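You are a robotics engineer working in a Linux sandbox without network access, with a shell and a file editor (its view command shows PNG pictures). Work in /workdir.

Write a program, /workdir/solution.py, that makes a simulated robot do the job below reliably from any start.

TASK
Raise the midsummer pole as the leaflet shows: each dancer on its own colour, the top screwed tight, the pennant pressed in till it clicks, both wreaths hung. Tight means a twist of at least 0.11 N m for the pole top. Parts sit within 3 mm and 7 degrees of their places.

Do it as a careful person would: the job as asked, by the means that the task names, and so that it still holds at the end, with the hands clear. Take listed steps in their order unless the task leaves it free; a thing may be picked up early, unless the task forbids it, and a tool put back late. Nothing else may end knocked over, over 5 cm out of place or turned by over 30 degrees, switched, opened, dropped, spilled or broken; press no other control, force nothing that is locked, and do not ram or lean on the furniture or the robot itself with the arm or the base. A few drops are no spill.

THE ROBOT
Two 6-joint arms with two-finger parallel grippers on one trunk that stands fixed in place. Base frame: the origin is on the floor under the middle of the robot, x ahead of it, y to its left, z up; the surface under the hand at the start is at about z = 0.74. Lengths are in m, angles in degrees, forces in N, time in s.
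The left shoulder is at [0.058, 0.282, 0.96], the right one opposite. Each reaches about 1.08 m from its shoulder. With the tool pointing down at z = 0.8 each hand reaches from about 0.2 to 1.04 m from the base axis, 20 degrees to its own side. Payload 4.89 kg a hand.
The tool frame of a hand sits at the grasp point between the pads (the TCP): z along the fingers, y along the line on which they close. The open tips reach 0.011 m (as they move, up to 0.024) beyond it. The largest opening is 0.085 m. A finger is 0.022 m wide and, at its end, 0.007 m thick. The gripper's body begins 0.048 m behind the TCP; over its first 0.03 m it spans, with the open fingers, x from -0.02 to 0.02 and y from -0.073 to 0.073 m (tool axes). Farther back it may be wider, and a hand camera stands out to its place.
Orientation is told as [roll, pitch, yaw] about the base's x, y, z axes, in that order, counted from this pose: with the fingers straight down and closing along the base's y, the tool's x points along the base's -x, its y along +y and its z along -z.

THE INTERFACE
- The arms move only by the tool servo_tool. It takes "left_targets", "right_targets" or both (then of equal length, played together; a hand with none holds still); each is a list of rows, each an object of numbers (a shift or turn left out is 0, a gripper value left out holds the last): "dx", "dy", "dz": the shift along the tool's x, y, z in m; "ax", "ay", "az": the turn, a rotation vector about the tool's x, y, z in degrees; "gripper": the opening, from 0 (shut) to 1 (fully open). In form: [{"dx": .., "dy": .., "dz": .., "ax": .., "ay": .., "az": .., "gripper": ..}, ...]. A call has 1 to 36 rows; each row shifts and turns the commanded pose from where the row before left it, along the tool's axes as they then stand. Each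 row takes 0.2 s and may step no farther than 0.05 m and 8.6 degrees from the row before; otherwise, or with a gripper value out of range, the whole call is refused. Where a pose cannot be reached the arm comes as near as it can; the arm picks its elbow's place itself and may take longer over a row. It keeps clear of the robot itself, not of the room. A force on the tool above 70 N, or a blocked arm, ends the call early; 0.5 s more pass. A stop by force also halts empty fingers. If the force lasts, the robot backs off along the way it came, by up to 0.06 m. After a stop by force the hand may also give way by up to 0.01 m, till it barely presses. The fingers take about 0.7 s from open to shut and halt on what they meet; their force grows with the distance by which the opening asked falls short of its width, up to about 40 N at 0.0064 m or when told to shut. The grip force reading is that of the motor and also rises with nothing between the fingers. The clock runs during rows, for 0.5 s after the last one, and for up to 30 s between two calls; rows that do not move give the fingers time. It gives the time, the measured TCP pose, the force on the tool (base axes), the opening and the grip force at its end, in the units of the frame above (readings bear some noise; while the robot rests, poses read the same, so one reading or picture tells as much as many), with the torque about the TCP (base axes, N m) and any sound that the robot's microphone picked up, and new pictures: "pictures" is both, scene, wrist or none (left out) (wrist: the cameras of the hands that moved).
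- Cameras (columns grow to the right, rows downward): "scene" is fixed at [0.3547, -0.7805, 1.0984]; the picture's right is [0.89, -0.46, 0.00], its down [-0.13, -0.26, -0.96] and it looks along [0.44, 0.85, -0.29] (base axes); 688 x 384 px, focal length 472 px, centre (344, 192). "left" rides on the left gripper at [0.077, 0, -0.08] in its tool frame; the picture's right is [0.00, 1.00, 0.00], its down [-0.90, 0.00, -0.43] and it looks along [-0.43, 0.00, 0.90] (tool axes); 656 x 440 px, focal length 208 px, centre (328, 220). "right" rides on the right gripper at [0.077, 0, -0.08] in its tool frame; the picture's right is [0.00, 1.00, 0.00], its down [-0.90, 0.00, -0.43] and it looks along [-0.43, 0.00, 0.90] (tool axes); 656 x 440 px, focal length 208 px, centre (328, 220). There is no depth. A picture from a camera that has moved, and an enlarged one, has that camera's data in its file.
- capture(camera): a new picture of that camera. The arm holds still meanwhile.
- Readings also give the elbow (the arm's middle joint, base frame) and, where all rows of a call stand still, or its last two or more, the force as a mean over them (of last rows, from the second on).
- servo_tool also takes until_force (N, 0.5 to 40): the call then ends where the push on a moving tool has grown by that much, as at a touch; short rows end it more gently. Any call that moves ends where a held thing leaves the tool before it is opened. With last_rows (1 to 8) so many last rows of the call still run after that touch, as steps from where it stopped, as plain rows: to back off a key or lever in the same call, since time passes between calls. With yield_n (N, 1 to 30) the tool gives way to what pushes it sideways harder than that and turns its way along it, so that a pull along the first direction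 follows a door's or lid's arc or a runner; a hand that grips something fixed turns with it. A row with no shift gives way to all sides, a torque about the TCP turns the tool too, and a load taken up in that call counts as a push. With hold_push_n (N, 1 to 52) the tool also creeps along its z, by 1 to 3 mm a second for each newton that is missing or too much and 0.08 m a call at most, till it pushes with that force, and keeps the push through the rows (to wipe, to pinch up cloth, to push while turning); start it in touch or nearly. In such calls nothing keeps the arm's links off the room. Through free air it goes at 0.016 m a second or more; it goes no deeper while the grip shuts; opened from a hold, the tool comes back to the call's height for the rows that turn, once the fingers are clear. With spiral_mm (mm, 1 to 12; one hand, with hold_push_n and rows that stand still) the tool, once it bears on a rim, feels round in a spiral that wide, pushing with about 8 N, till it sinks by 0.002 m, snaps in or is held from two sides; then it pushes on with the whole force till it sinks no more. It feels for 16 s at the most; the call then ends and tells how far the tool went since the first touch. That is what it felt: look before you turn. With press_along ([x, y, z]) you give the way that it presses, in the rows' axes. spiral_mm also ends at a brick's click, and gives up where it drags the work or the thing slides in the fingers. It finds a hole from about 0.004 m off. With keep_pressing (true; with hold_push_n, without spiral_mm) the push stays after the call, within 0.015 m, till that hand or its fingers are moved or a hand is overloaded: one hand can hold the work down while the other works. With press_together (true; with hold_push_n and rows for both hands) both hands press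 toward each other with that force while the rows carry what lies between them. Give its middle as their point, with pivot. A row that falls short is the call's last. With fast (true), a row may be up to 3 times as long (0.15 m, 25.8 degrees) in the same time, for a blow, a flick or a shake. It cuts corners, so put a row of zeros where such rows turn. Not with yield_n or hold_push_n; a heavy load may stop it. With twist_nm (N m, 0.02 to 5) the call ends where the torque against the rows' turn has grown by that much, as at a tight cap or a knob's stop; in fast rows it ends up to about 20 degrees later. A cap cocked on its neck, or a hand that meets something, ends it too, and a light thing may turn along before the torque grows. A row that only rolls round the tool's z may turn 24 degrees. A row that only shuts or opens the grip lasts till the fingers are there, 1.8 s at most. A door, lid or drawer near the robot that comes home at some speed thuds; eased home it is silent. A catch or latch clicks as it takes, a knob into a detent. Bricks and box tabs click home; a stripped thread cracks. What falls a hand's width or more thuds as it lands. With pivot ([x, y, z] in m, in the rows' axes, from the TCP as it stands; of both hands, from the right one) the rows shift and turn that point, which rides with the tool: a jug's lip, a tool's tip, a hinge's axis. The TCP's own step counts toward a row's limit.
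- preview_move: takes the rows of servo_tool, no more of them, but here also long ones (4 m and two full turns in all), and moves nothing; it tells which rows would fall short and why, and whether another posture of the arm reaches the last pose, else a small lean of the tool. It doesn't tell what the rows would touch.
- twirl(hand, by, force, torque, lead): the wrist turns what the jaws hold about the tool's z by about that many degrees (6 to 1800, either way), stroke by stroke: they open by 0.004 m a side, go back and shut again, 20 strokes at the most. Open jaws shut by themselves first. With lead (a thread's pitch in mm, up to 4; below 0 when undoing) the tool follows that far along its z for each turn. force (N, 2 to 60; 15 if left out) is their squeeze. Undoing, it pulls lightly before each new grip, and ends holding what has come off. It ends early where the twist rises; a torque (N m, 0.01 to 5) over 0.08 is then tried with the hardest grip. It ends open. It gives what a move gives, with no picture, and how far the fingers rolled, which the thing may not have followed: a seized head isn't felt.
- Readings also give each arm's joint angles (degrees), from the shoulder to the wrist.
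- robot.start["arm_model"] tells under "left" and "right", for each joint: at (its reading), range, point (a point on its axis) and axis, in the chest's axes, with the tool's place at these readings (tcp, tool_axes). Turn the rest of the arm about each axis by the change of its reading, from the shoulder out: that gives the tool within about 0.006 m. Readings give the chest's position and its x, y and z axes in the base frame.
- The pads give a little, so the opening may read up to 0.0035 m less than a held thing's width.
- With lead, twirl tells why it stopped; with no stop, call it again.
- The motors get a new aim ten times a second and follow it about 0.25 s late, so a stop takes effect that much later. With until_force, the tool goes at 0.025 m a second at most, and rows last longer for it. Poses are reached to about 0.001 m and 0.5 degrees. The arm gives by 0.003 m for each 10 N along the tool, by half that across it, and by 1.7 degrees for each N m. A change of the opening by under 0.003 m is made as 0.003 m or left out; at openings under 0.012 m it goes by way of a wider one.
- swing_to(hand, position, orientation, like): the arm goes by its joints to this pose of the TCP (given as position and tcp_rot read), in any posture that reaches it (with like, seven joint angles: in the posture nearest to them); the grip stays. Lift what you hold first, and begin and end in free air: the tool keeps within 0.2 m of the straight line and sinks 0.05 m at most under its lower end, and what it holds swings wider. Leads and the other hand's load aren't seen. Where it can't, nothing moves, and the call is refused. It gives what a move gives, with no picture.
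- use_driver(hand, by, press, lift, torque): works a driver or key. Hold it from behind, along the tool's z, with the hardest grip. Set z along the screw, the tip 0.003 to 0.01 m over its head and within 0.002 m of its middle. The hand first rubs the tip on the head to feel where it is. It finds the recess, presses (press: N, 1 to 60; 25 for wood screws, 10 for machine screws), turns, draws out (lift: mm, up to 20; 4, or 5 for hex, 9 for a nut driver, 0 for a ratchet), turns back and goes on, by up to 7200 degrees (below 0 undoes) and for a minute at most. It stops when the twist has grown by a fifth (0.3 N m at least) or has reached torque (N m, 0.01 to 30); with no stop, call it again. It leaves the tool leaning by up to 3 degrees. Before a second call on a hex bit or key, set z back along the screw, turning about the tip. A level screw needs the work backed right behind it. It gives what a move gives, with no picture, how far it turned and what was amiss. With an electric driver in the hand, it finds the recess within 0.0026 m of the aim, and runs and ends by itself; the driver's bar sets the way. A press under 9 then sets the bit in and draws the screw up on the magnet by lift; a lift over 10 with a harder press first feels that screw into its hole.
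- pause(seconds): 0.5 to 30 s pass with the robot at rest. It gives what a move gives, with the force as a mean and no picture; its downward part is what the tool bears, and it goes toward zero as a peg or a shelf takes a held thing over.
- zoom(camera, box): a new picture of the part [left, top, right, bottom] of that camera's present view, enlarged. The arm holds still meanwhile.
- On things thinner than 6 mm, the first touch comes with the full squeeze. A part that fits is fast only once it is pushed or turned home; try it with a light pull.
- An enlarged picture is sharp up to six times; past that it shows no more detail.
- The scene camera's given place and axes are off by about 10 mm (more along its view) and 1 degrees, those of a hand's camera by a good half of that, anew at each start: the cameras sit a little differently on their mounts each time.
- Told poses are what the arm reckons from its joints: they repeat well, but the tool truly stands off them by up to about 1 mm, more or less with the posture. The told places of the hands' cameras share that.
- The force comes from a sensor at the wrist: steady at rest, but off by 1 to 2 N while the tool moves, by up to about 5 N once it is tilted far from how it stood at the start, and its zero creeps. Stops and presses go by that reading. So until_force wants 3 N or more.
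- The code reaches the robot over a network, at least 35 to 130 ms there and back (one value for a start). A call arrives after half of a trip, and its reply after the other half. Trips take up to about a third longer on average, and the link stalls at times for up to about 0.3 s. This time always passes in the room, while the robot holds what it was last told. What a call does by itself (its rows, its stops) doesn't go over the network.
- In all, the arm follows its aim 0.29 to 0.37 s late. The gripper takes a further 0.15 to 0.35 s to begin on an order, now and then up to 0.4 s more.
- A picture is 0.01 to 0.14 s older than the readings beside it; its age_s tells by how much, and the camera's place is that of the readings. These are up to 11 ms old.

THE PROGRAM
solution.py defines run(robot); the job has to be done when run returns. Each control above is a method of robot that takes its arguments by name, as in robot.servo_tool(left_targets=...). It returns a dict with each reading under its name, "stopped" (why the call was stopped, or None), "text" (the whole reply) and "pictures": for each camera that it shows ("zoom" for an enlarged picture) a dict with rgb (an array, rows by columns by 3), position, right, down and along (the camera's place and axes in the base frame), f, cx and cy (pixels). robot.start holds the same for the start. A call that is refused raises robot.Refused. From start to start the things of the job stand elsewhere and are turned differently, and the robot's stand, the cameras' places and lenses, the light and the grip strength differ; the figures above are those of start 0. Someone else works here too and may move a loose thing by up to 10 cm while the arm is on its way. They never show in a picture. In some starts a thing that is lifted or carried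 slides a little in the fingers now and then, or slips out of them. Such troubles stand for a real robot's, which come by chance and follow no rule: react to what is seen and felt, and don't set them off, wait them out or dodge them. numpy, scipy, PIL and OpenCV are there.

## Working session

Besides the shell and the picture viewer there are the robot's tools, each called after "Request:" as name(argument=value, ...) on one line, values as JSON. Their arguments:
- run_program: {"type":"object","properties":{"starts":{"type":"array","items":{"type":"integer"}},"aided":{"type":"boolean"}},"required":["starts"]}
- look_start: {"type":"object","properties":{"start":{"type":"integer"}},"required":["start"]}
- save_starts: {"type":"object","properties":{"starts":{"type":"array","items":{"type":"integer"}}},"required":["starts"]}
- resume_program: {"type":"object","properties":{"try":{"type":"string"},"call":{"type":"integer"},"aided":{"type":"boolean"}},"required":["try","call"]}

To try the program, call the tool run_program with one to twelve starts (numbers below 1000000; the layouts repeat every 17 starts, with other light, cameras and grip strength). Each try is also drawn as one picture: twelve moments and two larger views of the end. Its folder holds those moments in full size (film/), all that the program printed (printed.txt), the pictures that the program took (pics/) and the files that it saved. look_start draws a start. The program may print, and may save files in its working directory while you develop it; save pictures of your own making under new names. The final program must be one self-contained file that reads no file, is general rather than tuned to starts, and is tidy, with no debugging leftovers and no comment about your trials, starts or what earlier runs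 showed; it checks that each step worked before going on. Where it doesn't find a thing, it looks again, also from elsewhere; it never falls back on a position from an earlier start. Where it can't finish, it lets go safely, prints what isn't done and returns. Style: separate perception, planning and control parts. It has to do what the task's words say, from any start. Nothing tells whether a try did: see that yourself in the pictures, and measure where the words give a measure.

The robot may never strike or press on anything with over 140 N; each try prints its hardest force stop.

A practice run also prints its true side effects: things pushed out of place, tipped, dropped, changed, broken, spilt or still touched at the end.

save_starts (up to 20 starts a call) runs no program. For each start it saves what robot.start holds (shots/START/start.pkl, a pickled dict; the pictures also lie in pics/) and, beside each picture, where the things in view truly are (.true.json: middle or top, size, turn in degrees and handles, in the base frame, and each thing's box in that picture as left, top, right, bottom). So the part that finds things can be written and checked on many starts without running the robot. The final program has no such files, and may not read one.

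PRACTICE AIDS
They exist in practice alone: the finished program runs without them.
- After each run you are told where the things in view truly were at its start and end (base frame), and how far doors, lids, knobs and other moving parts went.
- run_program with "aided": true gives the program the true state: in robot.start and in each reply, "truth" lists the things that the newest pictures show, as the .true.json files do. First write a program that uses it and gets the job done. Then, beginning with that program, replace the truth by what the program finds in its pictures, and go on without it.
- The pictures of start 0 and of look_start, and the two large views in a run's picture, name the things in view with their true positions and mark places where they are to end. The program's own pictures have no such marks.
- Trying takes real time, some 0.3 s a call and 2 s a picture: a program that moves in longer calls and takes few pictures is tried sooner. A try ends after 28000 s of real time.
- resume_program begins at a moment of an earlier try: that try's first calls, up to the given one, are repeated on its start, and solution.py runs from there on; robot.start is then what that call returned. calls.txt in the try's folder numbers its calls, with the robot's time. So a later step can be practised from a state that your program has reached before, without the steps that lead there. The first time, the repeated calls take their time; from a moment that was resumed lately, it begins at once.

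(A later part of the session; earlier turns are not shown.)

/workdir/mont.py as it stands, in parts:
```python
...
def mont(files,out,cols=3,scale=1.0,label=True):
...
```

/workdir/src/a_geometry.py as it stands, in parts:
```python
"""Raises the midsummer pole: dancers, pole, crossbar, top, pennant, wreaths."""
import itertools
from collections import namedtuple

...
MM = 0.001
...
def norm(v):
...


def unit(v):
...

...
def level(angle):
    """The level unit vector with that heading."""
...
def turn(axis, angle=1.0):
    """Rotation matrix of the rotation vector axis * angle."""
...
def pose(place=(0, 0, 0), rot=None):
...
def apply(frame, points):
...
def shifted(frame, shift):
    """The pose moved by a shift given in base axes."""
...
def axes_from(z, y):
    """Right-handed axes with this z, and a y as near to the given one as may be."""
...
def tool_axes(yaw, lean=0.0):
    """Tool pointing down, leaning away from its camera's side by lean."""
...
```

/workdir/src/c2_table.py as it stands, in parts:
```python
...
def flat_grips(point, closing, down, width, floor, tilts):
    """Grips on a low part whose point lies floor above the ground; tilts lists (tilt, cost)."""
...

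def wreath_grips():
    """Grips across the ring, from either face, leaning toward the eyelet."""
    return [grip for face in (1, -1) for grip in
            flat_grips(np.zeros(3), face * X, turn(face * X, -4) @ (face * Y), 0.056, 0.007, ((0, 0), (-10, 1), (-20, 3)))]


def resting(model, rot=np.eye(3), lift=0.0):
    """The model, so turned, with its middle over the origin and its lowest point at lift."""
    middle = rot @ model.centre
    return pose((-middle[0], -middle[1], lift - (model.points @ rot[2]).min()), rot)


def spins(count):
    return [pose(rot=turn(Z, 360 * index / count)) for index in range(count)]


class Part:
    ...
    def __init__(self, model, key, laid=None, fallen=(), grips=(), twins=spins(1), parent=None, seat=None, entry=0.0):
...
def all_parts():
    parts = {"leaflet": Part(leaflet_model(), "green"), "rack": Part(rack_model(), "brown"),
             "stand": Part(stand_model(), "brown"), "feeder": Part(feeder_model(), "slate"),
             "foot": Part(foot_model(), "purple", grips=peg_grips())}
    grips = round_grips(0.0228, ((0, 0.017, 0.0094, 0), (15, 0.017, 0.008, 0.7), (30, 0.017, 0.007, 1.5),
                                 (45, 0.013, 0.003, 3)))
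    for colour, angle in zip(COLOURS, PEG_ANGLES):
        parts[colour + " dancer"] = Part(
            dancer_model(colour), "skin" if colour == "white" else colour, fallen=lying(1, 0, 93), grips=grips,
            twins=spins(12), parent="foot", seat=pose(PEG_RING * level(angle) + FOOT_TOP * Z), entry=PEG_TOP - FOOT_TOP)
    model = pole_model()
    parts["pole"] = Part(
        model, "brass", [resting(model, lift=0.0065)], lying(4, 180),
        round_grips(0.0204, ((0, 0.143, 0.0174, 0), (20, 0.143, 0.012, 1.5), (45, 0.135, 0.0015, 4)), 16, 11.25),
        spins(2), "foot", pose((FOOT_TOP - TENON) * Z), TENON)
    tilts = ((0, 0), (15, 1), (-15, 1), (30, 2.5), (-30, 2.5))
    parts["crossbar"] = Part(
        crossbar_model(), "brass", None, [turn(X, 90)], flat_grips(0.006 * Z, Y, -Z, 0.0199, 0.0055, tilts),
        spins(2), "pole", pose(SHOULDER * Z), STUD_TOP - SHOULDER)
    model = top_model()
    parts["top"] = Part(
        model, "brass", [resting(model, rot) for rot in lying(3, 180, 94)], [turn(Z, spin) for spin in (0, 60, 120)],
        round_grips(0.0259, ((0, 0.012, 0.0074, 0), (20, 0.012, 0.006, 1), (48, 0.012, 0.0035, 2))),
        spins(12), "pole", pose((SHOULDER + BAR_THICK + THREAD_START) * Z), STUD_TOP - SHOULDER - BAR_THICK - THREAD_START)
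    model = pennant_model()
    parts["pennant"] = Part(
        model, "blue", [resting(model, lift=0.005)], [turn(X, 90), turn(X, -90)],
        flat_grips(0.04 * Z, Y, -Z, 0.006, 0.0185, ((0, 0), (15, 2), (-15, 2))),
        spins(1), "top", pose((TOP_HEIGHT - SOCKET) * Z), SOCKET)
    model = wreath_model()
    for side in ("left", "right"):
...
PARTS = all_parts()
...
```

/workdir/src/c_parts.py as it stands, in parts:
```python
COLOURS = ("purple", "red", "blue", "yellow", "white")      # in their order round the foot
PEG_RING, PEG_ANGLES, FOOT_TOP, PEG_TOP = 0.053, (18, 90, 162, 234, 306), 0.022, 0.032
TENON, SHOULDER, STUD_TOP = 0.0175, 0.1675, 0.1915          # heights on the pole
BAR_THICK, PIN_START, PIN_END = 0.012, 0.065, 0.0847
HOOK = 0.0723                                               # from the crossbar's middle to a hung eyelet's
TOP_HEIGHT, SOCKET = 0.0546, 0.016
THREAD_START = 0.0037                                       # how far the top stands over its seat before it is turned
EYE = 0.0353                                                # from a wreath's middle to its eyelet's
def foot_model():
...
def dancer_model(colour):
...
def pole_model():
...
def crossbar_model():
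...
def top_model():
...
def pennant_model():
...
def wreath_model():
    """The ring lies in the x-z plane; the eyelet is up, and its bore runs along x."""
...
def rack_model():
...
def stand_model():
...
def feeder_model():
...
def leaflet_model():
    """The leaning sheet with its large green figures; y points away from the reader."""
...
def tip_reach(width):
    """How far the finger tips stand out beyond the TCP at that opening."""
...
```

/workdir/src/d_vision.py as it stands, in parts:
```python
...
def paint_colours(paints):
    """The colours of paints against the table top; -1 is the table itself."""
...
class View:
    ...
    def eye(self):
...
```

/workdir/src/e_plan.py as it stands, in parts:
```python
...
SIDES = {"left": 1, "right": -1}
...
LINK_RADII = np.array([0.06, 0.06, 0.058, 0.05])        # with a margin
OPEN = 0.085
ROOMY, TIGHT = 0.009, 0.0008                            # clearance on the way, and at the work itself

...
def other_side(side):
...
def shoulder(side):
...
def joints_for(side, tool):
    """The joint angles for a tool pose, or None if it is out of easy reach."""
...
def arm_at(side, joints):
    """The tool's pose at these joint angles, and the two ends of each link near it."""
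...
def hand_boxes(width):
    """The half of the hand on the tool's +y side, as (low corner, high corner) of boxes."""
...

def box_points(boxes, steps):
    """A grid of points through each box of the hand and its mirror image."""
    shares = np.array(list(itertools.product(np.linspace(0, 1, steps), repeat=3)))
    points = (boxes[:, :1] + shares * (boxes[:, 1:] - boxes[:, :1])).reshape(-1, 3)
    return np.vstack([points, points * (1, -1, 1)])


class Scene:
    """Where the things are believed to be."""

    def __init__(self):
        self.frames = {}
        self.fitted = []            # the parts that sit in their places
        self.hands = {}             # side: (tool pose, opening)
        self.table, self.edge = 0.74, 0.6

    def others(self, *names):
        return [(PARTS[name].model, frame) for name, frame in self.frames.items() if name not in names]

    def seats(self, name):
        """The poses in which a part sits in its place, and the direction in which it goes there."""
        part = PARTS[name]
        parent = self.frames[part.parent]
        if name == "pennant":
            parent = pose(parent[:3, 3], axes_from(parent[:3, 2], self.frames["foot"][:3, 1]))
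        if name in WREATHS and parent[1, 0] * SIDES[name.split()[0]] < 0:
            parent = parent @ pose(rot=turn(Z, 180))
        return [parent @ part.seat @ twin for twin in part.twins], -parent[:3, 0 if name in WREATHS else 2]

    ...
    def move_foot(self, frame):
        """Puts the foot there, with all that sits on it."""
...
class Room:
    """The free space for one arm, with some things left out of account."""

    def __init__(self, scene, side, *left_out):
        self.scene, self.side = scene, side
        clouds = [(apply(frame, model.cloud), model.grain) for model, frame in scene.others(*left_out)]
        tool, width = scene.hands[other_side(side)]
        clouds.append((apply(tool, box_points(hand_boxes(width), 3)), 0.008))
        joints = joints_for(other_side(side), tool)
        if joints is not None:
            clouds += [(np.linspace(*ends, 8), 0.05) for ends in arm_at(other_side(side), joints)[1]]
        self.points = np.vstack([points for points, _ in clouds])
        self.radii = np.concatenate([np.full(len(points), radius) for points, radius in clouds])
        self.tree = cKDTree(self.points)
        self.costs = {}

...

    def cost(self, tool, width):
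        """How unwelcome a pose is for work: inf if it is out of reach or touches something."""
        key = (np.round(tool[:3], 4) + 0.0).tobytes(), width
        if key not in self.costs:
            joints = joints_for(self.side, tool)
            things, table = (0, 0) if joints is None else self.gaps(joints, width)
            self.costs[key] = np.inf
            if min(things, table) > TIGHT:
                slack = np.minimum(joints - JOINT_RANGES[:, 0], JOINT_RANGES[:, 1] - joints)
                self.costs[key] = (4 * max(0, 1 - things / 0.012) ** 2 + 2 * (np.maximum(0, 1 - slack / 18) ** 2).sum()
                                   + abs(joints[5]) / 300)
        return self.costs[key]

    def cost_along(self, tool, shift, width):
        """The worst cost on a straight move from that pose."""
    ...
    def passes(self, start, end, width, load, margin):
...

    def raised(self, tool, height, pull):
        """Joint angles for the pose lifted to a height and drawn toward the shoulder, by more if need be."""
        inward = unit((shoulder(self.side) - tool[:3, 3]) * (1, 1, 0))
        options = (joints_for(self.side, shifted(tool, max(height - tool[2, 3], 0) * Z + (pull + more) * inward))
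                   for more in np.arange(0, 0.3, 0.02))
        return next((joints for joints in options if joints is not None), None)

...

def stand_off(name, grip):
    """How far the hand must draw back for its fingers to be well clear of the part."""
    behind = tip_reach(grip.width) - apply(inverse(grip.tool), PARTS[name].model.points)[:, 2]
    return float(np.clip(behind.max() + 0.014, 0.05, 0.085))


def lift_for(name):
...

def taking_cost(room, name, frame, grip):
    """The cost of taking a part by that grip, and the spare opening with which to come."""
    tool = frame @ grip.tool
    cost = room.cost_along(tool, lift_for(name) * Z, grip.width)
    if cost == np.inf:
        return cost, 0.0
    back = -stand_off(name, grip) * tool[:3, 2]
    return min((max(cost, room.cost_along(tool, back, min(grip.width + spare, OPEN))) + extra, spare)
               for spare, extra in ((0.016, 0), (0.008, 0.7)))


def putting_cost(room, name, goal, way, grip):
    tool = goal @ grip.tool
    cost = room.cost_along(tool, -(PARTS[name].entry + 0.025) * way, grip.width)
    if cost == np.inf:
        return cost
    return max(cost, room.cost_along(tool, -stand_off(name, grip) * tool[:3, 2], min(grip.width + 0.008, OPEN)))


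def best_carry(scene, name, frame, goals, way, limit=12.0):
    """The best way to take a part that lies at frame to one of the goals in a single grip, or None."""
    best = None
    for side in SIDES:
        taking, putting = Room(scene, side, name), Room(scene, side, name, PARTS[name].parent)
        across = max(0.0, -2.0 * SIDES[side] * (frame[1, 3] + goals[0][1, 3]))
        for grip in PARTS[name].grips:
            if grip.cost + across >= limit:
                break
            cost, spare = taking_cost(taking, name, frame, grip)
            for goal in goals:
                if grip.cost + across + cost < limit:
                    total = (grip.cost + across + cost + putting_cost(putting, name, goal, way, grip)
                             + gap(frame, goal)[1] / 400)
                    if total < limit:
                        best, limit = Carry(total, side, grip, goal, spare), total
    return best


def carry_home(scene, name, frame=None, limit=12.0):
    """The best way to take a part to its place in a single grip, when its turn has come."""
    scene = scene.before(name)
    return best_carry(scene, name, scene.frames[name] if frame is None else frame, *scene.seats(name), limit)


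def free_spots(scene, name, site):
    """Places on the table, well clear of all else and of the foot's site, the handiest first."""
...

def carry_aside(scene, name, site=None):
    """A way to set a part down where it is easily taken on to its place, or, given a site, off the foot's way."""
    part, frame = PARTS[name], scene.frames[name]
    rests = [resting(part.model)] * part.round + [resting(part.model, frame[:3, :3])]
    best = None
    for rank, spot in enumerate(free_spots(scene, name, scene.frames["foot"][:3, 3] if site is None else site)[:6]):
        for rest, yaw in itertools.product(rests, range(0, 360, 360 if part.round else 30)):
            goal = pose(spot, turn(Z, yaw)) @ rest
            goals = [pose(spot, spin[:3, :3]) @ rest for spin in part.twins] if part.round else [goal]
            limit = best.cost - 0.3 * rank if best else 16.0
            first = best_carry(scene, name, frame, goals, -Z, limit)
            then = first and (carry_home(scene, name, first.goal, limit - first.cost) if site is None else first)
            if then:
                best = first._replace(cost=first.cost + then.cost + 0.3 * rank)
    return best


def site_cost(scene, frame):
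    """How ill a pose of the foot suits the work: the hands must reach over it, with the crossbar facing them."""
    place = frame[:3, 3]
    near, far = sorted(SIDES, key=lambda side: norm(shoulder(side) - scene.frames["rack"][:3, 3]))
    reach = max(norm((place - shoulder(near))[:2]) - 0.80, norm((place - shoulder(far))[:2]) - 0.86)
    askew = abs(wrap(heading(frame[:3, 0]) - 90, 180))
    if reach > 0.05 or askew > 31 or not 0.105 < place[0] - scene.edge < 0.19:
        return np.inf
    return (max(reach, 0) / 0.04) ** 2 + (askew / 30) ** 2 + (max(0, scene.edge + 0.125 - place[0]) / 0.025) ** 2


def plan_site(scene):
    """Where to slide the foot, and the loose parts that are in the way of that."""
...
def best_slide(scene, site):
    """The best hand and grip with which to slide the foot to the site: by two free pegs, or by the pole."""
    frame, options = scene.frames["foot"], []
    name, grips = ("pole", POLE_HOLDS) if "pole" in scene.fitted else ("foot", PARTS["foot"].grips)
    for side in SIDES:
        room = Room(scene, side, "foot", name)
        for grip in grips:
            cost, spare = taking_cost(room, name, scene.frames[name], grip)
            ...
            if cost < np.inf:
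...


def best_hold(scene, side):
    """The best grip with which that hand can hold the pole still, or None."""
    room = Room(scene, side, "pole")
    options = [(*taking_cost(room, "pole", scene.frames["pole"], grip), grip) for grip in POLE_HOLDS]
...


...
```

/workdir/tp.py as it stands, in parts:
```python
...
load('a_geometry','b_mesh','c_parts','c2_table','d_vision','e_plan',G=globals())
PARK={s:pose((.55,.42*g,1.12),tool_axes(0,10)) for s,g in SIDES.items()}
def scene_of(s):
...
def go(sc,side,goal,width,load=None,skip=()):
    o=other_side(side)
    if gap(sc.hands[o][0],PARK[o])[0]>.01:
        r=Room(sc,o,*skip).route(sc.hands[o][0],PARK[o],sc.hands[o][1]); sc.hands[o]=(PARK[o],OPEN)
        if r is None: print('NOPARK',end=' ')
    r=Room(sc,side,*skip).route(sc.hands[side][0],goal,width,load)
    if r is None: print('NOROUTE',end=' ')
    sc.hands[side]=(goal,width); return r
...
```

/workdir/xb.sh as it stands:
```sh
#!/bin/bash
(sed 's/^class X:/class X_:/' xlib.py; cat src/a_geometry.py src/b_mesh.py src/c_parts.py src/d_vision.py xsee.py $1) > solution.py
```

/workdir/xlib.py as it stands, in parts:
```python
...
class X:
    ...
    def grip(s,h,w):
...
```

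```bash
cd /workdir && export OMP_NUM_THREADS=1 OPENBLAS_NUM_THREADS=1; python3 - <<'E'
s=open('src/c2_table.py').read()
a=s.index('def wreath_grips'); b=s.index('def resting')
s=s[:a]+'''def wreath_grips():
    """Grips from either face: across the whole ring, best along the eyelet's bore, or by the ring's wall."""
    grips = []
    for face in (1, -1):
        down, tilts = turn(face * X, -4) @ (face * Y), ((0, 0), (-10, 1), (-20, 3))
        for angle in (0, 22.5, -22.5, 45, -45):
            grips += flat_grips(np.zeros(3), turn(down, angle) @ (face * X), down, 0.056, 0.007,
                                [(tilt, cost + abs(angle) / 30) for tilt, cost in tilts])
        for angle in range(45, 316, 45):
            out = turn(down, angle) @ np.cross(face * X, down)
            grips += flat_grips(0.0212 * out, out, down, 0.0135, 0.007, ((0, 3), (15, 4), (-15, 4)))
    return grips


'''+s[b:]
s=s.replace("(45, 0.013, 0.003, 3)))","(45, 0.013, 0.003, 3), (90, 0.018, 0.009, 1)))")
s=s.replace("(45, 0.135, 0.0015, 4)), 16, 11.25)","(45, 0.135, 0.0015, 4), (90, 0.1, 0.008, 4)),\n                    16, 11.25)")
s=s.replace("(48, 0.012, 0.0035, 2))),","(48, 0.012, 0.0035, 2), (86, 0.014, 0.009, 1),\n                             (66, 0.013, 0.006, 2), (106, 0.013, 0.006, 2))),")
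open('src/c2_table.py','w').write(s)

s=open('src/e_plan.py').read()
s=s.replace('''        self.table, self.edge = 0.74, 0.6
''','''        self.table, self.edge = 0.74, 0.6
        self.rooms = {}
''')
s=s.replace('''    def seats(self, name):''','''    def room(self, side, *left_out):
        """The free space for that arm; it is worked out anew only when something has changed."""
        frames = [frame for _, frame in self.others(*left_out)] + [self.hands[other_side(side)][0]]
        key = side, np.round(frames, 4).tobytes()
        if key not in self.rooms:
            if len(self.rooms) > 40:
                self.rooms.clear()
            self.rooms[key] = Room(self, side, left_out)
        return self.rooms[key]

    def seats(self, name):''')
s=s.replace("def __init__(self, scene, side, *left_out):","def __init__(self, scene, side, left_out):")
s=s.replace("Room(scene, side, name), Room(scene, side, name, PARTS[name].parent)","scene.room(side, name), scene.room(side, name, PARTS[name].parent)")
s=s.replace('Room(scene, side, "foot", name)','scene.room(side, "foot", name)').replace('Room(scene, side, "pole")','scene.room(side, "pole")')
a=s.index('def taking_cost'); b=s.index('def putting_cost')
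s=s[:a]+'''def taking_cost(room, name, frame, grip, lift=0.0):
    """The cost of taking a part by that grip, and the spare opening with which to come."""
    tool = frame @ grip.tool
    cost = room.cost_along(tool, lift * Z, grip.width)
    if cost == np.inf:
        return cost, 0.0
    back = -stand_off(name, grip) * tool[:3, 2]
    return min((max(cost, room.cost_along(tool, back, min(grip.width + spare, OPEN))) + extra, spare)
               for spare, extra in ((0.016, 0), (0.008, 0.7)))


'''+s[b:]
s=s.replace("cost, spare = taking_cost(taking, name, frame, grip)","cost, spare = taking_cost(taking, name, frame, grip, lift_for(name))")
a=s.index('def carry_aside'); b=s.index('def site_cost')
s=s[:a]+'''def carry_aside(scene, name, site=None):
    """A way to set a part down where it is easily taken on to its place, or, given a site, off the foot's way."""
    part, frame = PARTS[name], scene.frames[name]
    best = None
    for rank, spot in enumerate(free_spots(scene, name, scene.frames["foot"][:3, 3] if site is None else site)[:6]):
        choices = [[pose(spot) @ resting(part.model) @ twin for twin in part.twins]] * part.round
        if frame[2, 2] < 0.9 or not part.round:
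            choices += [[pose(spot) @ spin @ resting(part.model, frame[:3, :3])] for spin in spins(12)]
        for goals in choices:
            limit = (best.cost if best else 16.0) - 0.5 * rank
            first = best_carry(scene, name, frame, goals, -Z, limit)
            then = first and (carry_home(scene, name, first.goal, limit - first.cost) if site is None else first)
            if then:
                best = first._replace(cost=first.cost + then.cost + 0.5 * rank)
    return best


'''+s[b:]
s=s.replace('''        key = (np.round(tool[:3], 4) + 0.0).tobytes(), width
        if key not in self.costs:''','''        if tool[2, 2] > 0.2 or tool[2, 3] < self.scene.table:
            return np.inf
        key = (np.round(tool[:3], 4) + 0.0).tobytes(), width
        if key not in self.costs:''')
open('src/e_plan.py','w').write(s)
s=open('tp.py').read()
s=s.replace('Room(sc,o,*skip)','sc.room(o,*skip)').replace('Room(sc,side,*skip)','sc.room(side,*skip)')
s=s.replace("print('NOROUTE',end=' ')","print('NOROUTE',side,np.round(sc.hands[side][0][:3,3],2),np.round(goal[:3,3],2),end=' ')")
open('tp.py','w').write(s)
E
(python3 tp.py 0 1 2 3 > tmp/a.txt & python3 -m cProfile -s tottime tp.py 4 5 | head -24; wait; cat tmp/a.txt)
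```

```text
4: site [ 0.78 -0.04] 90 mv 0.12 38 ['yellow dancer'] OFF yellow dancer:l0.2(0,0) slide r0.6 | NOASIDE top pole:r5.4(45,45) top:r3.6(8,86) hold 0.0 0.0 t49
5: site [0.72 0.05] -89 mv 0.04 2  slide r0.1 | NOASIDE crossbar hold 0.0 0.0 pennant:r3.0(0,0) left wreath:l4.2(0,86) right wreath:r3.5(0,86) t49
         8645664 function calls (8588437 primitive calls) in 99.298 seconds

   Ordered by: internal time

   ncalls  tottime  percall  cumtime  percall filename:lineno(function)
    28770   43.446    0.002   85.207    0.003 e_plan:145(gaps)
   434013   27.363    0.000   27.363    0.000 {method 'reduce' of 'numpy.ufunc' objects}
   146395    2.967    0.000   15.966    0.000 _linalg.py:2623(norm)
   180610    2.402    0.000    2.402    0.000 {Rodrigues}
    29075    1.936    0.000    5.880    0.000 e_plan:42(arm_at)
    21756    1.673    0.000    4.172    0.000 e_plan:24(joints_for)
    29025    1.359    0.000    3.437    0.000 e_plan:72(box_points)
    64696    0.952    0.000   59.605    0.001 e_plan:170(cost)
   274846    0.919    0.000    0.919    0.000 {built-in method numpy.array}
    30577    0.884    0.000    1.316    0.000 function_base.py:26(linspace)
   180610    0.869    0.000    3.354    0.000 a_geometry:44(turn)
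    82772    0.771    0.000    0.771    0.000 _methods.py:98(_clip)
      255    0.752    0.003    1.315    0.005 e_plan:132(__init__)
    43993    0.736    0.000    0.762    0.000 a_geometry:70(apply)
        2    0.581    0.290    2.308    1.154 e_plan:317(plan_site)
    10321    0.562    0.000    1.832    0.000 a_geometry:49(turn_vector)
    22627    0.553    0.000    0.734    0.000 _index_tricks_impl.py:344(__getitem__)
0: site [0.72 0.07] 100 mv 0.07 75  slide l0.2 | pole:l4.5(45,45) crossbar:l3.4(30,30) top:l3.2(8,86) hold 0.0 0.0 NOROUTE left [0.82 0.22 0.79] [ 0.73 -0.04  0.88] t42
1: site [0.72 0.05] -90 mv 0.19 58 ['crossbar'] OFF crossbar:r0.6(0,0) slide l0.3 | NOROUTE left [0.79 0.39 0.8 ] [ 0.74 -0.01  0.83] ASIDE crossbar:r2.3(0,0) ASIDE top:r3.6(46,48) hold 0.0 0.0 pennant:r3.0(0,0) NOROUTE left [0.86 0.59 0.79] [ 0.71 -0.06  0.88] t55
2: site [ 0.77 -0.01] 100 mv 0.16 48  slide l0.2 | NOASIDE right wreath pole:l4.5(45,45) top:l3.3(8,86) hold 0.0 0.0 NOROUTE right [ 0.81 -0.16  0.83] [ 0.66 -0.21  0.83] ASIDE pennant:r5.4(15,15) NOASIDE right wreath FAIL right wreath t34
3: site [ 0.78 -0.04] 90 mv 0.09 33 ['crossbar'] OFF crossbar:l4.0(0,0) slide l0.2 | ASIDE top:r6.4(8,8) ASIDE right wreath:l1.8(0,0) crossbar:r3.6(30,30) top:r3.1(8,86) hold 0.0 0.0 t101
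```

```bash
cd /workdir && export OMP_NUM_THREADS=1 OPENBLAS_NUM_THREADS=1; python3 - <<'E'
s=open('src/e_plan.py').read()
a=s.index('def box_points'); b=s.index('class Scene')
s=s[:a]+'''def box_points(boxes):
    """The corners of each box of the hand, and of its mirror image."""
    points = (boxes[:, :1] + CORNERS * (boxes[:, 1:] - boxes[:, :1])).reshape(-1, 3)
    return np.vstack([points, points * (1, -1, 1)])


def parked(side):
    return pose((0.55, 0.42 * SIDES[side], 1.12), tool_axes(0, 10))


'''+s[b:]
s=s.replace("OPEN = 0.085\n","CORNERS = np.array(list(itertools.product((0, 1), repeat=3)))\nOPEN = 0.085\n")
s=s.replace('''        self.hands = {}             # side: (tool pose, opening)
''','''        self.stays = {side: parked(side) for side in SIDES}     # where each hand is while the other works
''')
s=s.replace("[self.hands[other_side(side)][0]]","[self.stays[other_side(side)]]")
a=s.index('        tool, width = scene.hands'); b=s.index('    def cost(self, tool')
s=s[:a]+'''        tool = scene.stays[other_side(side)]
        clouds.append((apply(tool, box_points(hand_boxes(0.02))), 0.012))
        joints = joints_for(other_side(side), tool)
        if joints is not None:
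            clouds += [(np.linspace(*ends, 8), 0.05) for ends in arm_at(other_side(side), joints)[1]]
        self.tree = cKDTree(np.vstack([points for points, _ in clouds]))
        self.points = np.ascontiguousarray(self.tree.data.T, np.float32)
        self.radii = np.concatenate([np.full(len(points), radius, np.float32) for points, radius in clouds])
        self.costs = {}

    def ball_gap(self, middles, radius):
        distances, nearest = self.tree.query(middles, distance_upper_bound=np.max(radius) + 0.06)
        return (distances - radius - self.radii[nearest % len(self.radii)]).min()

    def gaps(self, joints, width, load=None):
        """How far arm, hand and load (points in the tool's frame) stay from the things, and from the table."""
        tool, links = arm_at(self.side, joints)
        boxes = hand_boxes(width)
        local = np.float32(tool[:3, :3].T) @ (self.points - np.float32(tool[:3, 3:]))
        local[1] = np.abs(local[1])
        near = np.flatnonzero((local[1] < 0.095) & (np.abs(local[0] - 0.02) < 0.1) & (np.abs(local[2] + 0.06) < 0.11))
        local, (low, high) = local[:, None, near], np.float32(boxes.transpose(1, 2, 0)[..., None])
        outside = np.maximum(np.maximum(low - local, local - high), 0) ** 2
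        things = (np.sqrt((outside[0] + outside[1] + outside[2]).min(axis=0)) - self.radii[near]).min(initial=0.02)
        balls = np.vstack([links[0, 0] + np.arange(0.3, 1, 0.1)[:, None] * (links[0, 1] - links[0, 0]),
                           *(links[1:, 0] + share * (links[1:, 1] - links[1:, 0]) for share in (0, 0.25, 0.5, 0.75, 1))])
        radii = np.r_[np.full(7, LINK_RADII[0]), np.tile(LINK_RADII[1:], 5)]
        things = min(things, self.ball_gap(balls, radii))
        over = np.maximum([self.scene.edge - balls[:, 0], balls[:, 2] - self.scene.table], 0)
        table = min((np.hypot(*over) - radii).min(), apply(tool, box_points(boxes))[:, 2].min() - self.scene.table)
        if load is not None:
            load = apply(tool, load)
            things, table = min(things, self.ball_gap(load, 0.002)), min(table, load[:, 2].min() - self.scene.table)
        return things, table

'''+s[b:]
a=s.index('    def raised(self'); b=s.index('def stand_off')
s=s[:a]+'''    def reachable(self, tool):
        """Joint angles for the pose, drawn toward the shoulder as far as need be."""
        inward = unit((shoulder(self.side) - tool[:3, 3]) * (1, 1, 0))
        options = (joints_for(self.side, shifted(tool, pull * inward)) for pull in np.arange(0, 0.3, 0.02))
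        return next((joints for joints in options if joints is not None), None)

    def route(self, start, goal, width, load=None):
        """A low, free way between two poses, as a list of joint angles; None if there is none."""
        ends = self.reachable(start), joints_for(self.side, goal)
        if ends[0] is None or ends[1] is None:
            return None
        margin = min(ROOMY, *(min(self.gaps(joints, width, load)) - MM for joints in ends))

        @functools.lru_cache(None)
        def way_out(end, height, step):
            tool = (start, goal)[end]
            via = self.reachable(shifted(tool, np.r_[step, max(height - tool[2, 3], 0)]))
            return via if via is not None and self.passes(ends[end], via, width, load, margin) else None

        low, high = sorted((start[2, 3], goal[2, 3]))
        heights = [low, (low + high) / 2] + [high + rise for rise in (0, 0.02, 0.045, 0.08, 0.12, 0.17, 0.23, 0.3)]
        steps = [(0, 0), (-0.16, 0)] + [tuple(0.07 * level(angle)[:2]) for angle in range(0, 360, 45)]
        options = sorted(itertools.product(heights, steps, steps),
                         key=lambda option: option[0] + norm(option[1]) + norm(option[2]))
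        for height, first, last in options:
            vias = way_out(0, height, first), way_out(1, height, last)
            if vias[0] is not None and vias[1] is not None and self.passes(*vias, width, load, margin):
                return [ends[0], *vias, ends[1]]
        return None


'''+s[b:]
open('src/e_plan.py','w').write(s)
s=open('src/a_geometry.py').read().replace("import itertools\n","import functools\nimport itertools\n"); open('src/a_geometry.py','w').write(s)
s=open('tp.py').read()
s=s.replace("PARK={s:pose((.55,.42*g,1.12),tool_axes(0,10)) for s,g in SIDES.items()}","PARK={s:parked(s) for s in SIDES}")
open('tp.py','w').write(s)
E
(python3 tp.py 0 1 2 3 4 5 6 7 8 > tmp/a.txt & python3 tp.py 9 10 11 12 13 14 15 16 >tmp/b.txt; wait; cat tmp/a.txt tmp/b.txt)
```

```text
0: site [0.72 0.07] 100 mv 0.07 75  slide l0.2 | top:l3.2(8,86) hold 0.0 0.0 t24
1: site [0.72 0.05] -90 mv 0.19 58 ['crossbar'] OFF crossbar:r0.6(0,0) slide l0.3 | ASIDE top:r3.6(46,48) hold 0.0 0.0 pennant:r3.0(0,0) NOROUTE left [0.86 0.59 0.79] [ 0.71 -0.06  0.88] t29
2: site [ 0.77 -0.01] 100 mv 0.16 48  slide l0.2 | NOASIDE right wreath top:l3.3(8,86) hold 0.0 0.0 ASIDE pennant:r5.4(15,15) NOASIDE right wreath FAIL right wreath t14
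3: site [ 0.78 -0.04] 90 mv 0.09 33 ['crossbar'] OFF crossbar:l4.0(0,0) slide l0.2 | hold 0.0 0.0 t29
4: site [ 0.78 -0.04] 90 mv 0.12 38 ['yellow dancer'] OFF yellow dancer:l0.2(0,0) slide r0.2 | top:r3.6(8,86) hold 0.0 0.0 t26
5: site [0.72 0.05] -89 mv 0.04 2  slide r0.1 | hold 0.0 0.0 pennant:r3.0(0,0) left wreath:l4.2(0,86) t18
6: site [0.73 0.06] 80 mv 0.18 59  slide l0.3 | top:r3.3(8,86) hold 0.0 0.0 NOROUTE left [0.95 0.26 0.79] [ 0.7  -0.05  0.88] t19
7: site [ 0.76 -0.01] -80 mv 0.14 43  slide l0.1 | ASIDE top:r6.1(12,12) hold 0.0 0.0 NOROUTE left [0.87 0.21 0.79] [ 0.76 -0.12  0.88] t30
8: site [ 0.73 -0.01] -90 mv 0.00 70  slide r0.2 | NOASIDE top ASIDE top:r5.0(12,12) hold 0.0 0.0 pennant:r3.0(0,0) left wreath:l6.6(15,76) NOROUTE left [0.73 0.35 0.79] [ 0.72 -0.12  0.88] t27
9: site [0.77 0.02] 90 mv 0.04 46  slide l0.2 | crossbar:r4.2(30,30) top:r3.4(8,86) hold 0.0 0.0 ASIDE pennant:r5.4(15,15) t24
10: site [0.76 0.01] 80 mv 0.10 59  slide l0.2 | top:r3.9(46,48) hold 0.0 0.0 t20
11: site [0.73 0.03] 100 mv 0.08 75  slide l0.2 | NOASIDE top NOASIDE top FAIL top hold 0.0 0.0 NOROUTE left [0.83 0.26 0.79] [ 0.74 -0.08  0.88] t21
12: site [0.78 0.  ] 90 mv 0.11 54  slide l0.2 | ASIDE left wreath:l5.2(15,15) top:r3.9(46,48) hold 0.0 0.0 NOASIDE pennant FAIL pennant t21
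13: site [0.72 0.04] -90 mv 0.02 86  slide l0.3 | top:r3.2(8,86) hold 0.0 0.0 pennant:r3.0(0,0) NOROUTE left [0.84 0.2  0.79] [ 0.71 -0.07  0.88] t24
14: site [ 0.78 -0.08] -90 mv 0.07 89  slide r0.3 | NOASIDE blue dancer FAIL blue dancer hold 0.0 0.0 pennant:r3.0(0,0) left wreath:l3.2(10,79) t20
15: site [0.74 0.01] -99 mv 0.17 68  slide r0.2 | top:r3.0(8,86) hold 0.0 0.0 pennant:r3.1(0,0) left wreath:l4.2(0,86) right wreath:l4.9(15,76) t21
16: site [ 0.76 -0.08] -89 mv 0.09 74 ['crossbar'] OFF crossbar:l3.4(0,0) slide r0.2 | ASIDE right wreath:l3.0(0,0) top:r4.6(46,48) hold 0.0 0.0 pennant:r3.0(0,0) left wreath:l3.6(10,79) t32
```

```bash
cd /workdir && export OMP_NUM_THREADS=1 OPENBLAS_NUM_THREADS=1; cat > tq.py <<'E'
from tp import *
def raw(side,T):
    old=JOINT_RANGES.copy(); JOINT_RANGES[:]=[-999,999]; j=joints_for(side,T); JOINT_RANGES[:]=old; return j
def topview(sc,size=420):
    img=np.full((size,int(size*2.2),3),230,np.uint8); k=size/.6
    for n,f in sc.frames.items():
        m=PARTS[n].model; P=apply(f,m.spots); C=np.clip(paint_colours(m.paints[m.spot_faces])*170,0,255)
        for p,c in sorted(zip(P.tolist(),C.tolist()),key=lambda e:e[0][2]): cv2.circle(img,(int((.75-p[1])*k),int((1.18-p[0])*k)),2 if n in FIXTURES+('foot',) else 1,c,-1)
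    return img
if __name__=='__main__':
    ims=[]
    for s,n in ((2,'right wreath'),(11,'top'),(14,'blue dancer'),(8,'top')):
        sc=scene_of(s); site,_=plan_site(sc); sc.move_foot(site); ims.append(topview(sc)); f=sc.frames[n]; print(s,n,f[:3,3],f[:3,2],f[:3,0])
    mont(ims,'tmp/m.png',2,.9)
E
python3 tq.py
```

```text
2 right wreath [0.8  0.33 0.75] [-0.92  0.37  0.07] [-0.37 -0.93  0.  ]
11 top [ 0.96 -0.19  0.75] [-0.29  0.95 -0.07] [ 0.02 -0.07 -1.  ]
14 blue dancer [1.04 0.   0.74] [0. 0. 1.] [0.62 0.78 0.  ]
8 top [ 0.89 -0.09  0.75] [ 0.94  0.33 -0.07] [-0.07 -0.02 -1.  ]
```

View /workdir/tmp/m.png

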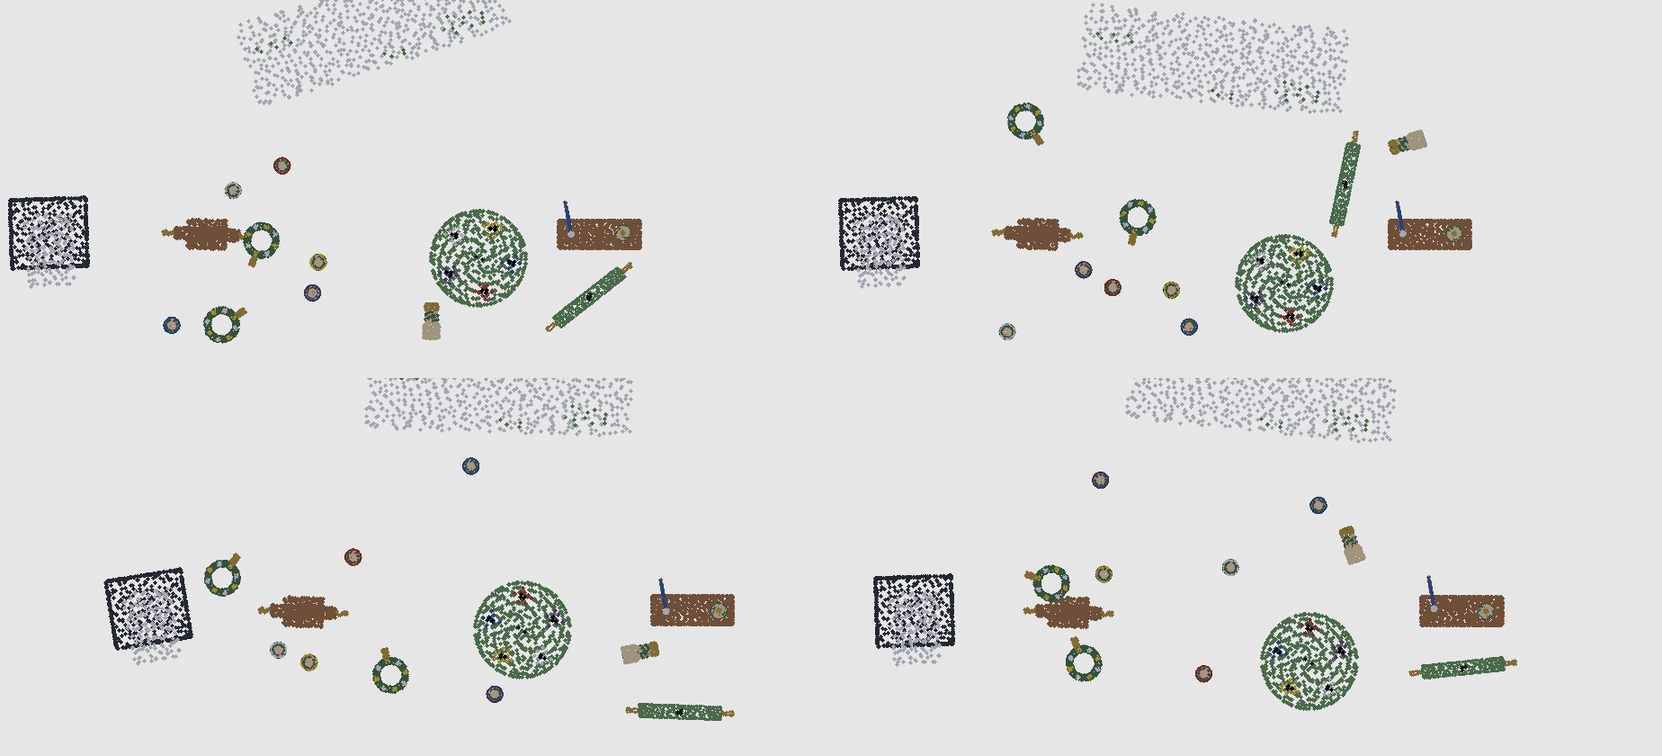

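```bash
cd /workdir && export OMP_NUM_THREADS=1 OPENBLAS_NUM_THREADS=1; cat > src/c2_table.py <<'E'


# =============================================================================
# THE PARTS: how each lies about, how it may be held, and where it belongs
# =============================================================================
Grip = namedtuple("Grip", "tool width cost point")      # tool pose and point of touch, both in the part's frame
TIP_GAP = 0.0015                                        # between a finger's corner and what lies under it


def grips_at(point, closing, approach, width, depth, cost, aside=0.0):
    """The two grips, camera to either side, whose tips reach depth beyond the point."""
    place = point + approach * (depth - tip_reach(width)) + aside * np.cross(closing, approach)
    return [Grip(pose(place, axes_from(approach, way * closing)), width, cost, point) for way in (1, -1)]


def flat_grips(point, closing, down, width, floor, tilts, cost=0.0):
    """Grips, tilted about the closing line, on a part whose point lies only floor above the ground."""
    grips = []
    for tilt in tilts:
        aside, slant = np.clip(0.00025 * tilt, -0.005, 0.005), np.radians(abs(tilt))
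        depth = (floor - TIP_GAP - (0.011 - abs(aside)) * np.sin(slant)) / np.cos(slant)
        grips += grips_at(point, closing, turn(closing, tilt) @ down, width, depth, cost + abs(tilt) / 10, aside)
    return grips


def round_grips(width, ways, count=12, first=0.0):
    """Grips from all round on a turned part; ways lists (tilt from its axis, height, depth, cost)."""
    grips = []
    for (tilt, height, depth, cost), index in itertools.product(ways, range(count)):
        closing = level(first + 360 * index / count)
        both = grips_at(height * Z, closing, turn(closing, tilt) @ -Z, width, depth, cost)
        grips += both if tilt else both[:1]
    return grips


def end_grips(length):
    """Grips by both ends on a turned part that lies on its side."""
    return flat_grips(length / 2 * Z, Z, turn(Y, -3) @ X, length, 0.0105, (0, 15, -15, 30, -30, 45, -45), 2)


def resting(model, rot=np.eye(3), lift=0.0):
    """The model, so turned, with its middle over the origin and its lowest point at lift."""
    middle = rot @ model.centre
    return pose((-middle[0], -middle[1], lift - (model.points @ rot[2]).min()), rot)


def spins(count):
    return [pose(rot=turn(Z, 360 * index / count)) for index in range(count)]


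class Part:
    """What is known of a thing beforehand."""

    def __init__(self, model, key):
        self.model = model
        self.key = key                  # the paint by which it is sought
        self.laid = [resting(model)]    # how it is laid out for the job
        self.fallen = []                # how else it may come to lie
        self.grips = []                 # by which it can be fitted
        self.spare_grips = []           # by which it can only be moved about
        self.twins = spins(1)           # the turns that leave it the same
        self.parent, self.seat = None, None
        self.entry = 0.0                # the length of the straight move into its seat

    @property
    def round(self):
        return len(self.twins) > 4

    def lying(self, slope, angles=(0,)):
        return [resting(self.model, turn(Y, slope) @ turn(Z, angle)) for angle in angles]


def foot_part():
    part = Part(foot_model(), "purple")
    pegs = [PEG_RING * level(angle) + (FOOT_TOP + 0.006) * Z for angle in PEG_ANGLES]
    for a, b in zip(pegs, pegs[1:] + pegs[:1]):
        part.grips += flat_grips((a + b) / 2, unit(b - a), -Z, 0.0701, 0.006, (0, 10, -10, 20, -20))
    return part


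def dancer_part(colour, angle):
    part = Part(dancer_model(colour), "skin" if colour == "white" else colour)
    part.fallen, part.twins = part.lying(92), spins(12)
    part.grips = round_grips(0.0228, ((0, 0.017, 0.0094, 0), (15, 0.017, 0.008, 0.7), (30, 0.017, 0.007, 1.5),
                                      (45, 0.013, 0.003, 3)))
    part.spare_grips = end_grips(0.052) + round_grips(0.0228, ((45, 0.017, 0.007, 2), (58, 0.019, 0.007, 3),
                                                               (70, 0.016, 0.005, 2), (90, 0.016, 0.009, 1)))
    part.parent, part.seat, part.entry = "foot", pose(PEG_RING * level(angle) + FOOT_TOP * Z), PEG_TOP - FOOT_TOP
    return part


def pole_part():
    part = Part(pole_model(), "brass")
    part.laid, part.fallen, part.twins = [resting(part.model, lift=0.0065)], part.lying(90, (0, 45, 90, 135)), spins(2)
    part.grips = round_grips(0.0204, ((0, 0.143, 0.0174, 0), (20, 0.143, 0.012, 1.5), (45, 0.135, 0.0015, 4),
                                      (70, 0.135, 0.005, 4), (90, 0.135, 0.008, 4)), 16, 11.25)
    part.parent, part.seat, part.entry = "foot", pose((FOOT_TOP - TENON) * Z), TENON
    return part


def crossbar_part():
    part = Part(crossbar_model(), "brass")
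    part.twins, tilts = spins(2), (0, 15, -15, 30, -30)
    part.grips = flat_grips(0.006 * Z, Y, -Z, 0.0199, 0.0055, tilts)
    for along in (0.03, -0.03, 0.05, -0.05):
        part.spare_grips += flat_grips(0.006 * Z + along * X, Y, -Z, 0.0199, 0.0055, tilts, 40 * abs(along))
    part.parent, part.seat, part.entry = "pole", pose(SHOULDER * Z), STUD_TOP - SHOULDER
    return part


def top_part():
    part = Part(top_model(), "brass")
    part.laid, part.twins = part.lying(94, (0, 60, 120)), spins(12)
    part.fallen = [resting(part.model, turn(Z, angle)) for angle in (0, 60, 120)]
    part.grips = round_grips(0.0259, ((0, 0.012, 0.0074, 0), (20, 0.012, 0.006, 1), (48, 0.012, 0.0035, 2),
                                      (66, 0.013, 0.006, 2), (86, 0.014, 0.009, 2)))
    part.spare_grips = end_grips(TOP_HEIGHT) + round_grips(0.0259, ((106, 0.013, 0.006, 2), (126, 0.012, 0.004, 3)))
    height = SHOULDER + BAR_THICK + THREAD_START
    part.parent, part.seat, part.entry = "pole", pose(height * Z), STUD_TOP - height
    return part


def pennant_part():
    part = Part(pennant_model(), "blue")
    part.laid = [resting(part.model, lift=0.005)]
    part.grips = flat_grips(0.04 * Z, Y, -Z, 0.006, 0.0185, (0, 15, -15))
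    part.parent, part.seat, part.entry = "top", pose((TOP_HEIGHT - SOCKET) * Z), SOCKET
    return part


def wreath_part():
    part = Part(wreath_model(), "yellow")
    part.laid, part.twins = [resting(part.model, turn(X, 86))], spins(2)
    for bore in (X, -X):
        down, middle = turn(bore, -4) @ np.cross(Z, bore), np.zeros(3)
        part.grips += flat_grips(middle, bore, down, 0.056, 0.007, (0, -10, -20))
        for angle in (0, 22.5, -22.5, 45, -45):
            part.spare_grips += flat_grips(middle, turn(down, angle) @ bore, down, 0.056, 0.007,
                                           (0, 10, -10, 20, -20), abs(angle) / 45)
        for angle in range(45, 316, 45):
            out = turn(down, angle) @ np.cross(bore, down)
            part.spare_grips += flat_grips(0.0212 * out, out, down, 0.0135, 0.007, (0, 15, -15, 28, -28), 2)
    part.parent, part.seat = "crossbar", pose((HOOK, 0, BAR_THICK / 2 - 0.0007 - EYE))
    part.entry = PIN_END - HOOK + 0.004
    return part


FIXTURES = {"leaflet": Part(leaflet_model(), "green"), "rack": Part(rack_model(), "brown"),
            "stand": Part(stand_model(), "brown"), "feeder": Part(feeder_model(), "slate")}
DANCERS = {colour + " dancer": dancer_part(colour, angle) for colour, angle in zip(COLOURS, PEG_ANGLES)}
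WREATHS = dict.fromkeys(("left wreath", "right wreath"), wreath_part())
PARTS = {**FIXTURES, "foot": foot_part(), **DANCERS, "pole": pole_part(), "crossbar": crossbar_part(),
         "top": top_part(), "pennant": pennant_part(), **WREATHS}
ORDER = [name for name, part in PARTS.items() if part.parent]
POLE_HOLDS = round_grips(0.0204, ((70, 0.115, 0.0124, 0), (58, 0.112, 0.0124, 1)), 16, 11.25)
SCREW_GRIP = PARTS["top"].grips[0]
E
python3 - <<'E'
s=open('src/e_plan.py').read()
s=s.replace("def best_carry(scene, name, frame, goals, way, limit=12.0):","def best_carry(scene, name, frame, goals, way, grips, limit):")
s=s.replace("        for grip in PARTS[name].grips:\n            if grip.cost + across >= limit:","        for grip in sorted(grips, key=lambda grip: grip.cost):\n            if grip.cost + across >= limit:")
s=s.replace("""    return best_carry(scene, name, scene.frames[name] if frame is None else frame, *scene.seats(name), limit)""","""    frame = scene.frames[name] if frame is None else frame
    return best_carry(scene, name, frame, *scene.seats(name), PARTS[name].grips, limit)""")
s=s.replace("first = best_carry(scene, name, frame, goals, -Z, limit)","first = best_carry(scene, name, frame, goals, -Z, part.grips + part.spare_grips, limit)")
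s=s.replace("""    best = None
    for rank, spot""","""    best = None
    if name in ("pole", "pennant") and frame[2, 2] > 0.9:
        return None
    for rank, spot""")
s=s.replace("- 0.80, norm((place - shoulder(far))[:2]) - 0.86)","- 0.78, norm((place - shoulder(far))[:2]) - 0.83)").replace("if reach > 0.05 or","if reach > 0.035 or").replace("(max(reach, 0) / 0.04) ** 2","(max(reach, 0) / 0.03) ** 2")
s=s.replace("""        taking, putting = scene.room(side, name), scene.room(side, name, PARTS[name].parent)""","""        taking, putting = scene.room(side, name), scene.room(side, name, *[PARTS[name].parent] * seated)""")
s=s.replace("def best_carry(scene, name, frame, goals, way, grips, limit):\n    \"\"\"The best way to take a part that lies at frame to one of the goals in a single grip, or None.\"\"\"\n    best = None\n","""def best_carry(scene, name, frame, goals, limit):
    \"\"\"The best way to take a part from frame, in a single grip, to one of the goals (None: to its seat).\"\"\"
    part, seated, best = PARTS[name], goals is None, None
    goals, way = scene.seats(name) if seated else (goals, -Z)
    grips = part.grips if seated else part.grips + part.spare_grips
""")
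s=s.replace("return best_carry(scene, name, frame, *scene.seats(name), PARTS[name].grips, limit)","return best_carry(scene, name, frame, None, limit)")
s=s.replace("best_carry(scene, name, frame, goals, -Z, part.grips + part.spare_grips, limit)","best_carry(scene, name, frame, goals, limit)")
s=s.replace("*[PARTS[name].parent] * seated","part.parent if seated else name")
open('src/e_plan.py','w').write(s)
E
(python3 tp.py 0 1 2 3 4 5 6 7 8 > tmp/a.txt & python3 tp.py 9 10 11 12 13 14 15 16 >tmp/b.txt; wait; cat tmp/a.txt tmp/b.txt)
```

```text
0: site [0.71 0.07] 90 mv 0.08 86  slide l0.3 | 9: site [ 0.75 -0.01] 90 mv 0.07 46  slide l0.2 | Traceback (most recent call last):
  File "/workdir/tp.py", line 63, in <module>
    t0=time.time(); print(s,end=': '); test(scene_of(s)); print('t%.0f'%(time.time()-t0),flush=True)
                                       ~~~~^^^^^^^^^^^^^
  File "/workdir/tp.py", line 47, in test
    for m in ('crossbar','top')+WREATHS:
             ~~~~~~~~~~~~~~~~~~^~~~~~~~
TypeError: can only concatenate tuple (not "dict") to tuple
Traceback (most recent call last):
  File "/workdir/tp.py", line 63, in <module>
    t0=time.time(); print(s,end=': '); test(scene_of(s)); print('t%.0f'%(time.time()-t0),flush=True)
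                                       ~~~~^^^^^^^^^^^^^
  File "/workdir/tp.py", line 47, in test
    for m in ('crossbar','top')+WREATHS:
             ~~~~~~~~~~~~~~~~~~^~~~~~~~
TypeError: can only concatenate tuple (not "dict") to tuple
```

```bash
cd /workdir && export OMP_NUM_THREADS=1 OPENBLAS_NUM_THREADS=1; sed -i "s/('crossbar','top')+WREATHS/('crossbar','top',*WREATHS)/" tp.py; (python3 tp.py 0 1 2 3 4 5 6 7 8 > tmp/a.txt & python3 tp.py 9 10 11 12 13 14 15 16 >tmp/b.txt; wait; cat tmp/a.txt tmp/b.txt)
```

```text
0: site [0.71 0.07] 90 mv 0.08 86  slide l0.3 | ASIDE left wreath:l2.4(0,0) top:r4.1(46,48) hold 0.0 0.0 t24
1: site [0.72 0.02] -90 mv 0.20 58 ['crossbar'] OFF crossbar:r0.6(0,0) slide l0.3 | ASIDE top:r3.6(46,48) ASIDE right wreath:l1.7(0,0) hold 0.0 0.0 pennant:r3.0(0,0) NOROUTE left [0.7  0.24 0.79] [ 0.71 -0.09  0.88] t33
2: site [ 0.74 -0.03] 100 mv 0.20 48  slide l0.2 | ASIDE top:l5.8(8,8) ASIDE right wreath:l7.2(28,28) top:l3.8(8,86) hold 0.0 0.0 NOROUTE left [0.74 0.29 0.79] [ 0.74 -0.14  0.88] t37
3: site [ 0.77 -0.05] 90 mv 0.10 33 ['crossbar'] OFF crossbar:l4.0(0,0) slide l0.2 | top:r3.9(8,86) hold 0.0 0.0 t27
4: site [ 0.78 -0.05] 90 mv 0.12 38 ['yellow dancer'] OFF yellow dancer:l0.2(0,0) slide r0.2 | top:r4.6(8,86) hold 0.0 0.0 t24
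5: site [0.72 0.02] -89 mv 0.07 2  slide r0.1 | ASIDE left wreath:l3.4(0,0) ASIDE right wreath:l1.6(0,0) top:r3.7(8,86) hold 0.0 0.0 pennant:r3.0(0,0) NOROUTE left [0.82 0.18 0.79] [ 0.71 -0.09  0.88] t26
6: site [0.71 0.07] 80 mv 0.20 59  slide l0.3 | top:r4.4(8,86) hold 0.0 0.0 NOROUTE left [0.95 0.26 0.79] [ 0.68 -0.04  0.88] t24
7: site [ 0.74 -0.03] -80 mv 0.16 43  slide l0.1 | ASIDE top:r7.1(12,12) top:l3.8(8,86) hold 0.0 0.0 NOROUTE left [0.87 0.21 0.79] [ 0.74 -0.14  0.88] t33
8: site [ 0.73 -0.01] -90 mv 0.00 70  slide r0.2 | ASIDE top:r7.0(32,32) ASIDE left wreath:l6.2(15,15) top:l3.7(8,86) hold 0.0 0.0 pennant:r3.0(0,0) NOROUTE left [0.73 0.35 0.79] [ 0.72 -0.12  0.88] t30
9: site [ 0.75 -0.01] 90 mv 0.07 46  slide l0.2 | ASIDE crossbar:r5.1(0,0) top:r4.0(46,48) hold 0.0 0.0 NOASIDE pennant FAIL pennant t25
10: site [0.75 0.  ] 80 mv 0.11 59  slide l0.2 | top:r5.7(46,48) hold 0.0 0.0 left wreath:l4.9(10,76) right wreath:r3.8(0,86) t21
11: site [0.72 0.01] 100 mv 0.10 75  slide l0.2 | NOASIDE top ASIDE top:r7.6(15,15) top:r3.9(8,86) hold 0.0 0.0 NOROUTE left [0.83 0.26 0.79] [ 0.73 -0.1   0.88] t30
12: site [ 0.73 -0.01] 100 mv 0.16 43 ['blue dancer'] OFF blue dancer:r0.2(0,0) slide l0.2 | ASIDE left wreath:l4.7(15,15) ASIDE right wreath:r2.4(0,0) top:r3.9(46,48) hold 0.0 0.0 NOASIDE pennant FAIL pennant t22
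13: site [0.72 0.  ] -90 mv 0.06 86  slide l0.3 | top:r4.2(46,48) hold 0.0 0.0 pennant:r3.0(0,0) NOROUTE left [0.84 0.2  0.79] [ 0.71 -0.11  0.88] t24
14: site [ 0.78 -0.05] -90 mv 0.09 89  slide r0.3 | NOASIDE blue dancer FAIL blue dancer top:r4.0(8,86) hold 0.0 0.0 pennant:r3.0(0,0) left wreath:l4.5(20,66) t19
15: site [0.72 0.02] -99 mv 0.19 68  slide r0.6 | ASIDE right wreath:l4.1(20,20) top:r3.8(46,48) hold 0.0 0.0 pennant:r3.1(0,0) left wreath:l3.5(20,66) NOROUTE left [0.77 0.22 0.79] [ 0.69 -0.09  0.88] t23
16: site [ 0.74 -0.06] -89 mv 0.11 74 ['crossbar'] OFF crossbar:l3.4(0,0) slide r0.3 | ASIDE left wreath:l3.0(10,10) top:r4.6(46,48) hold 0.0 0.0 pennant:r3.0(0,0) t34
```

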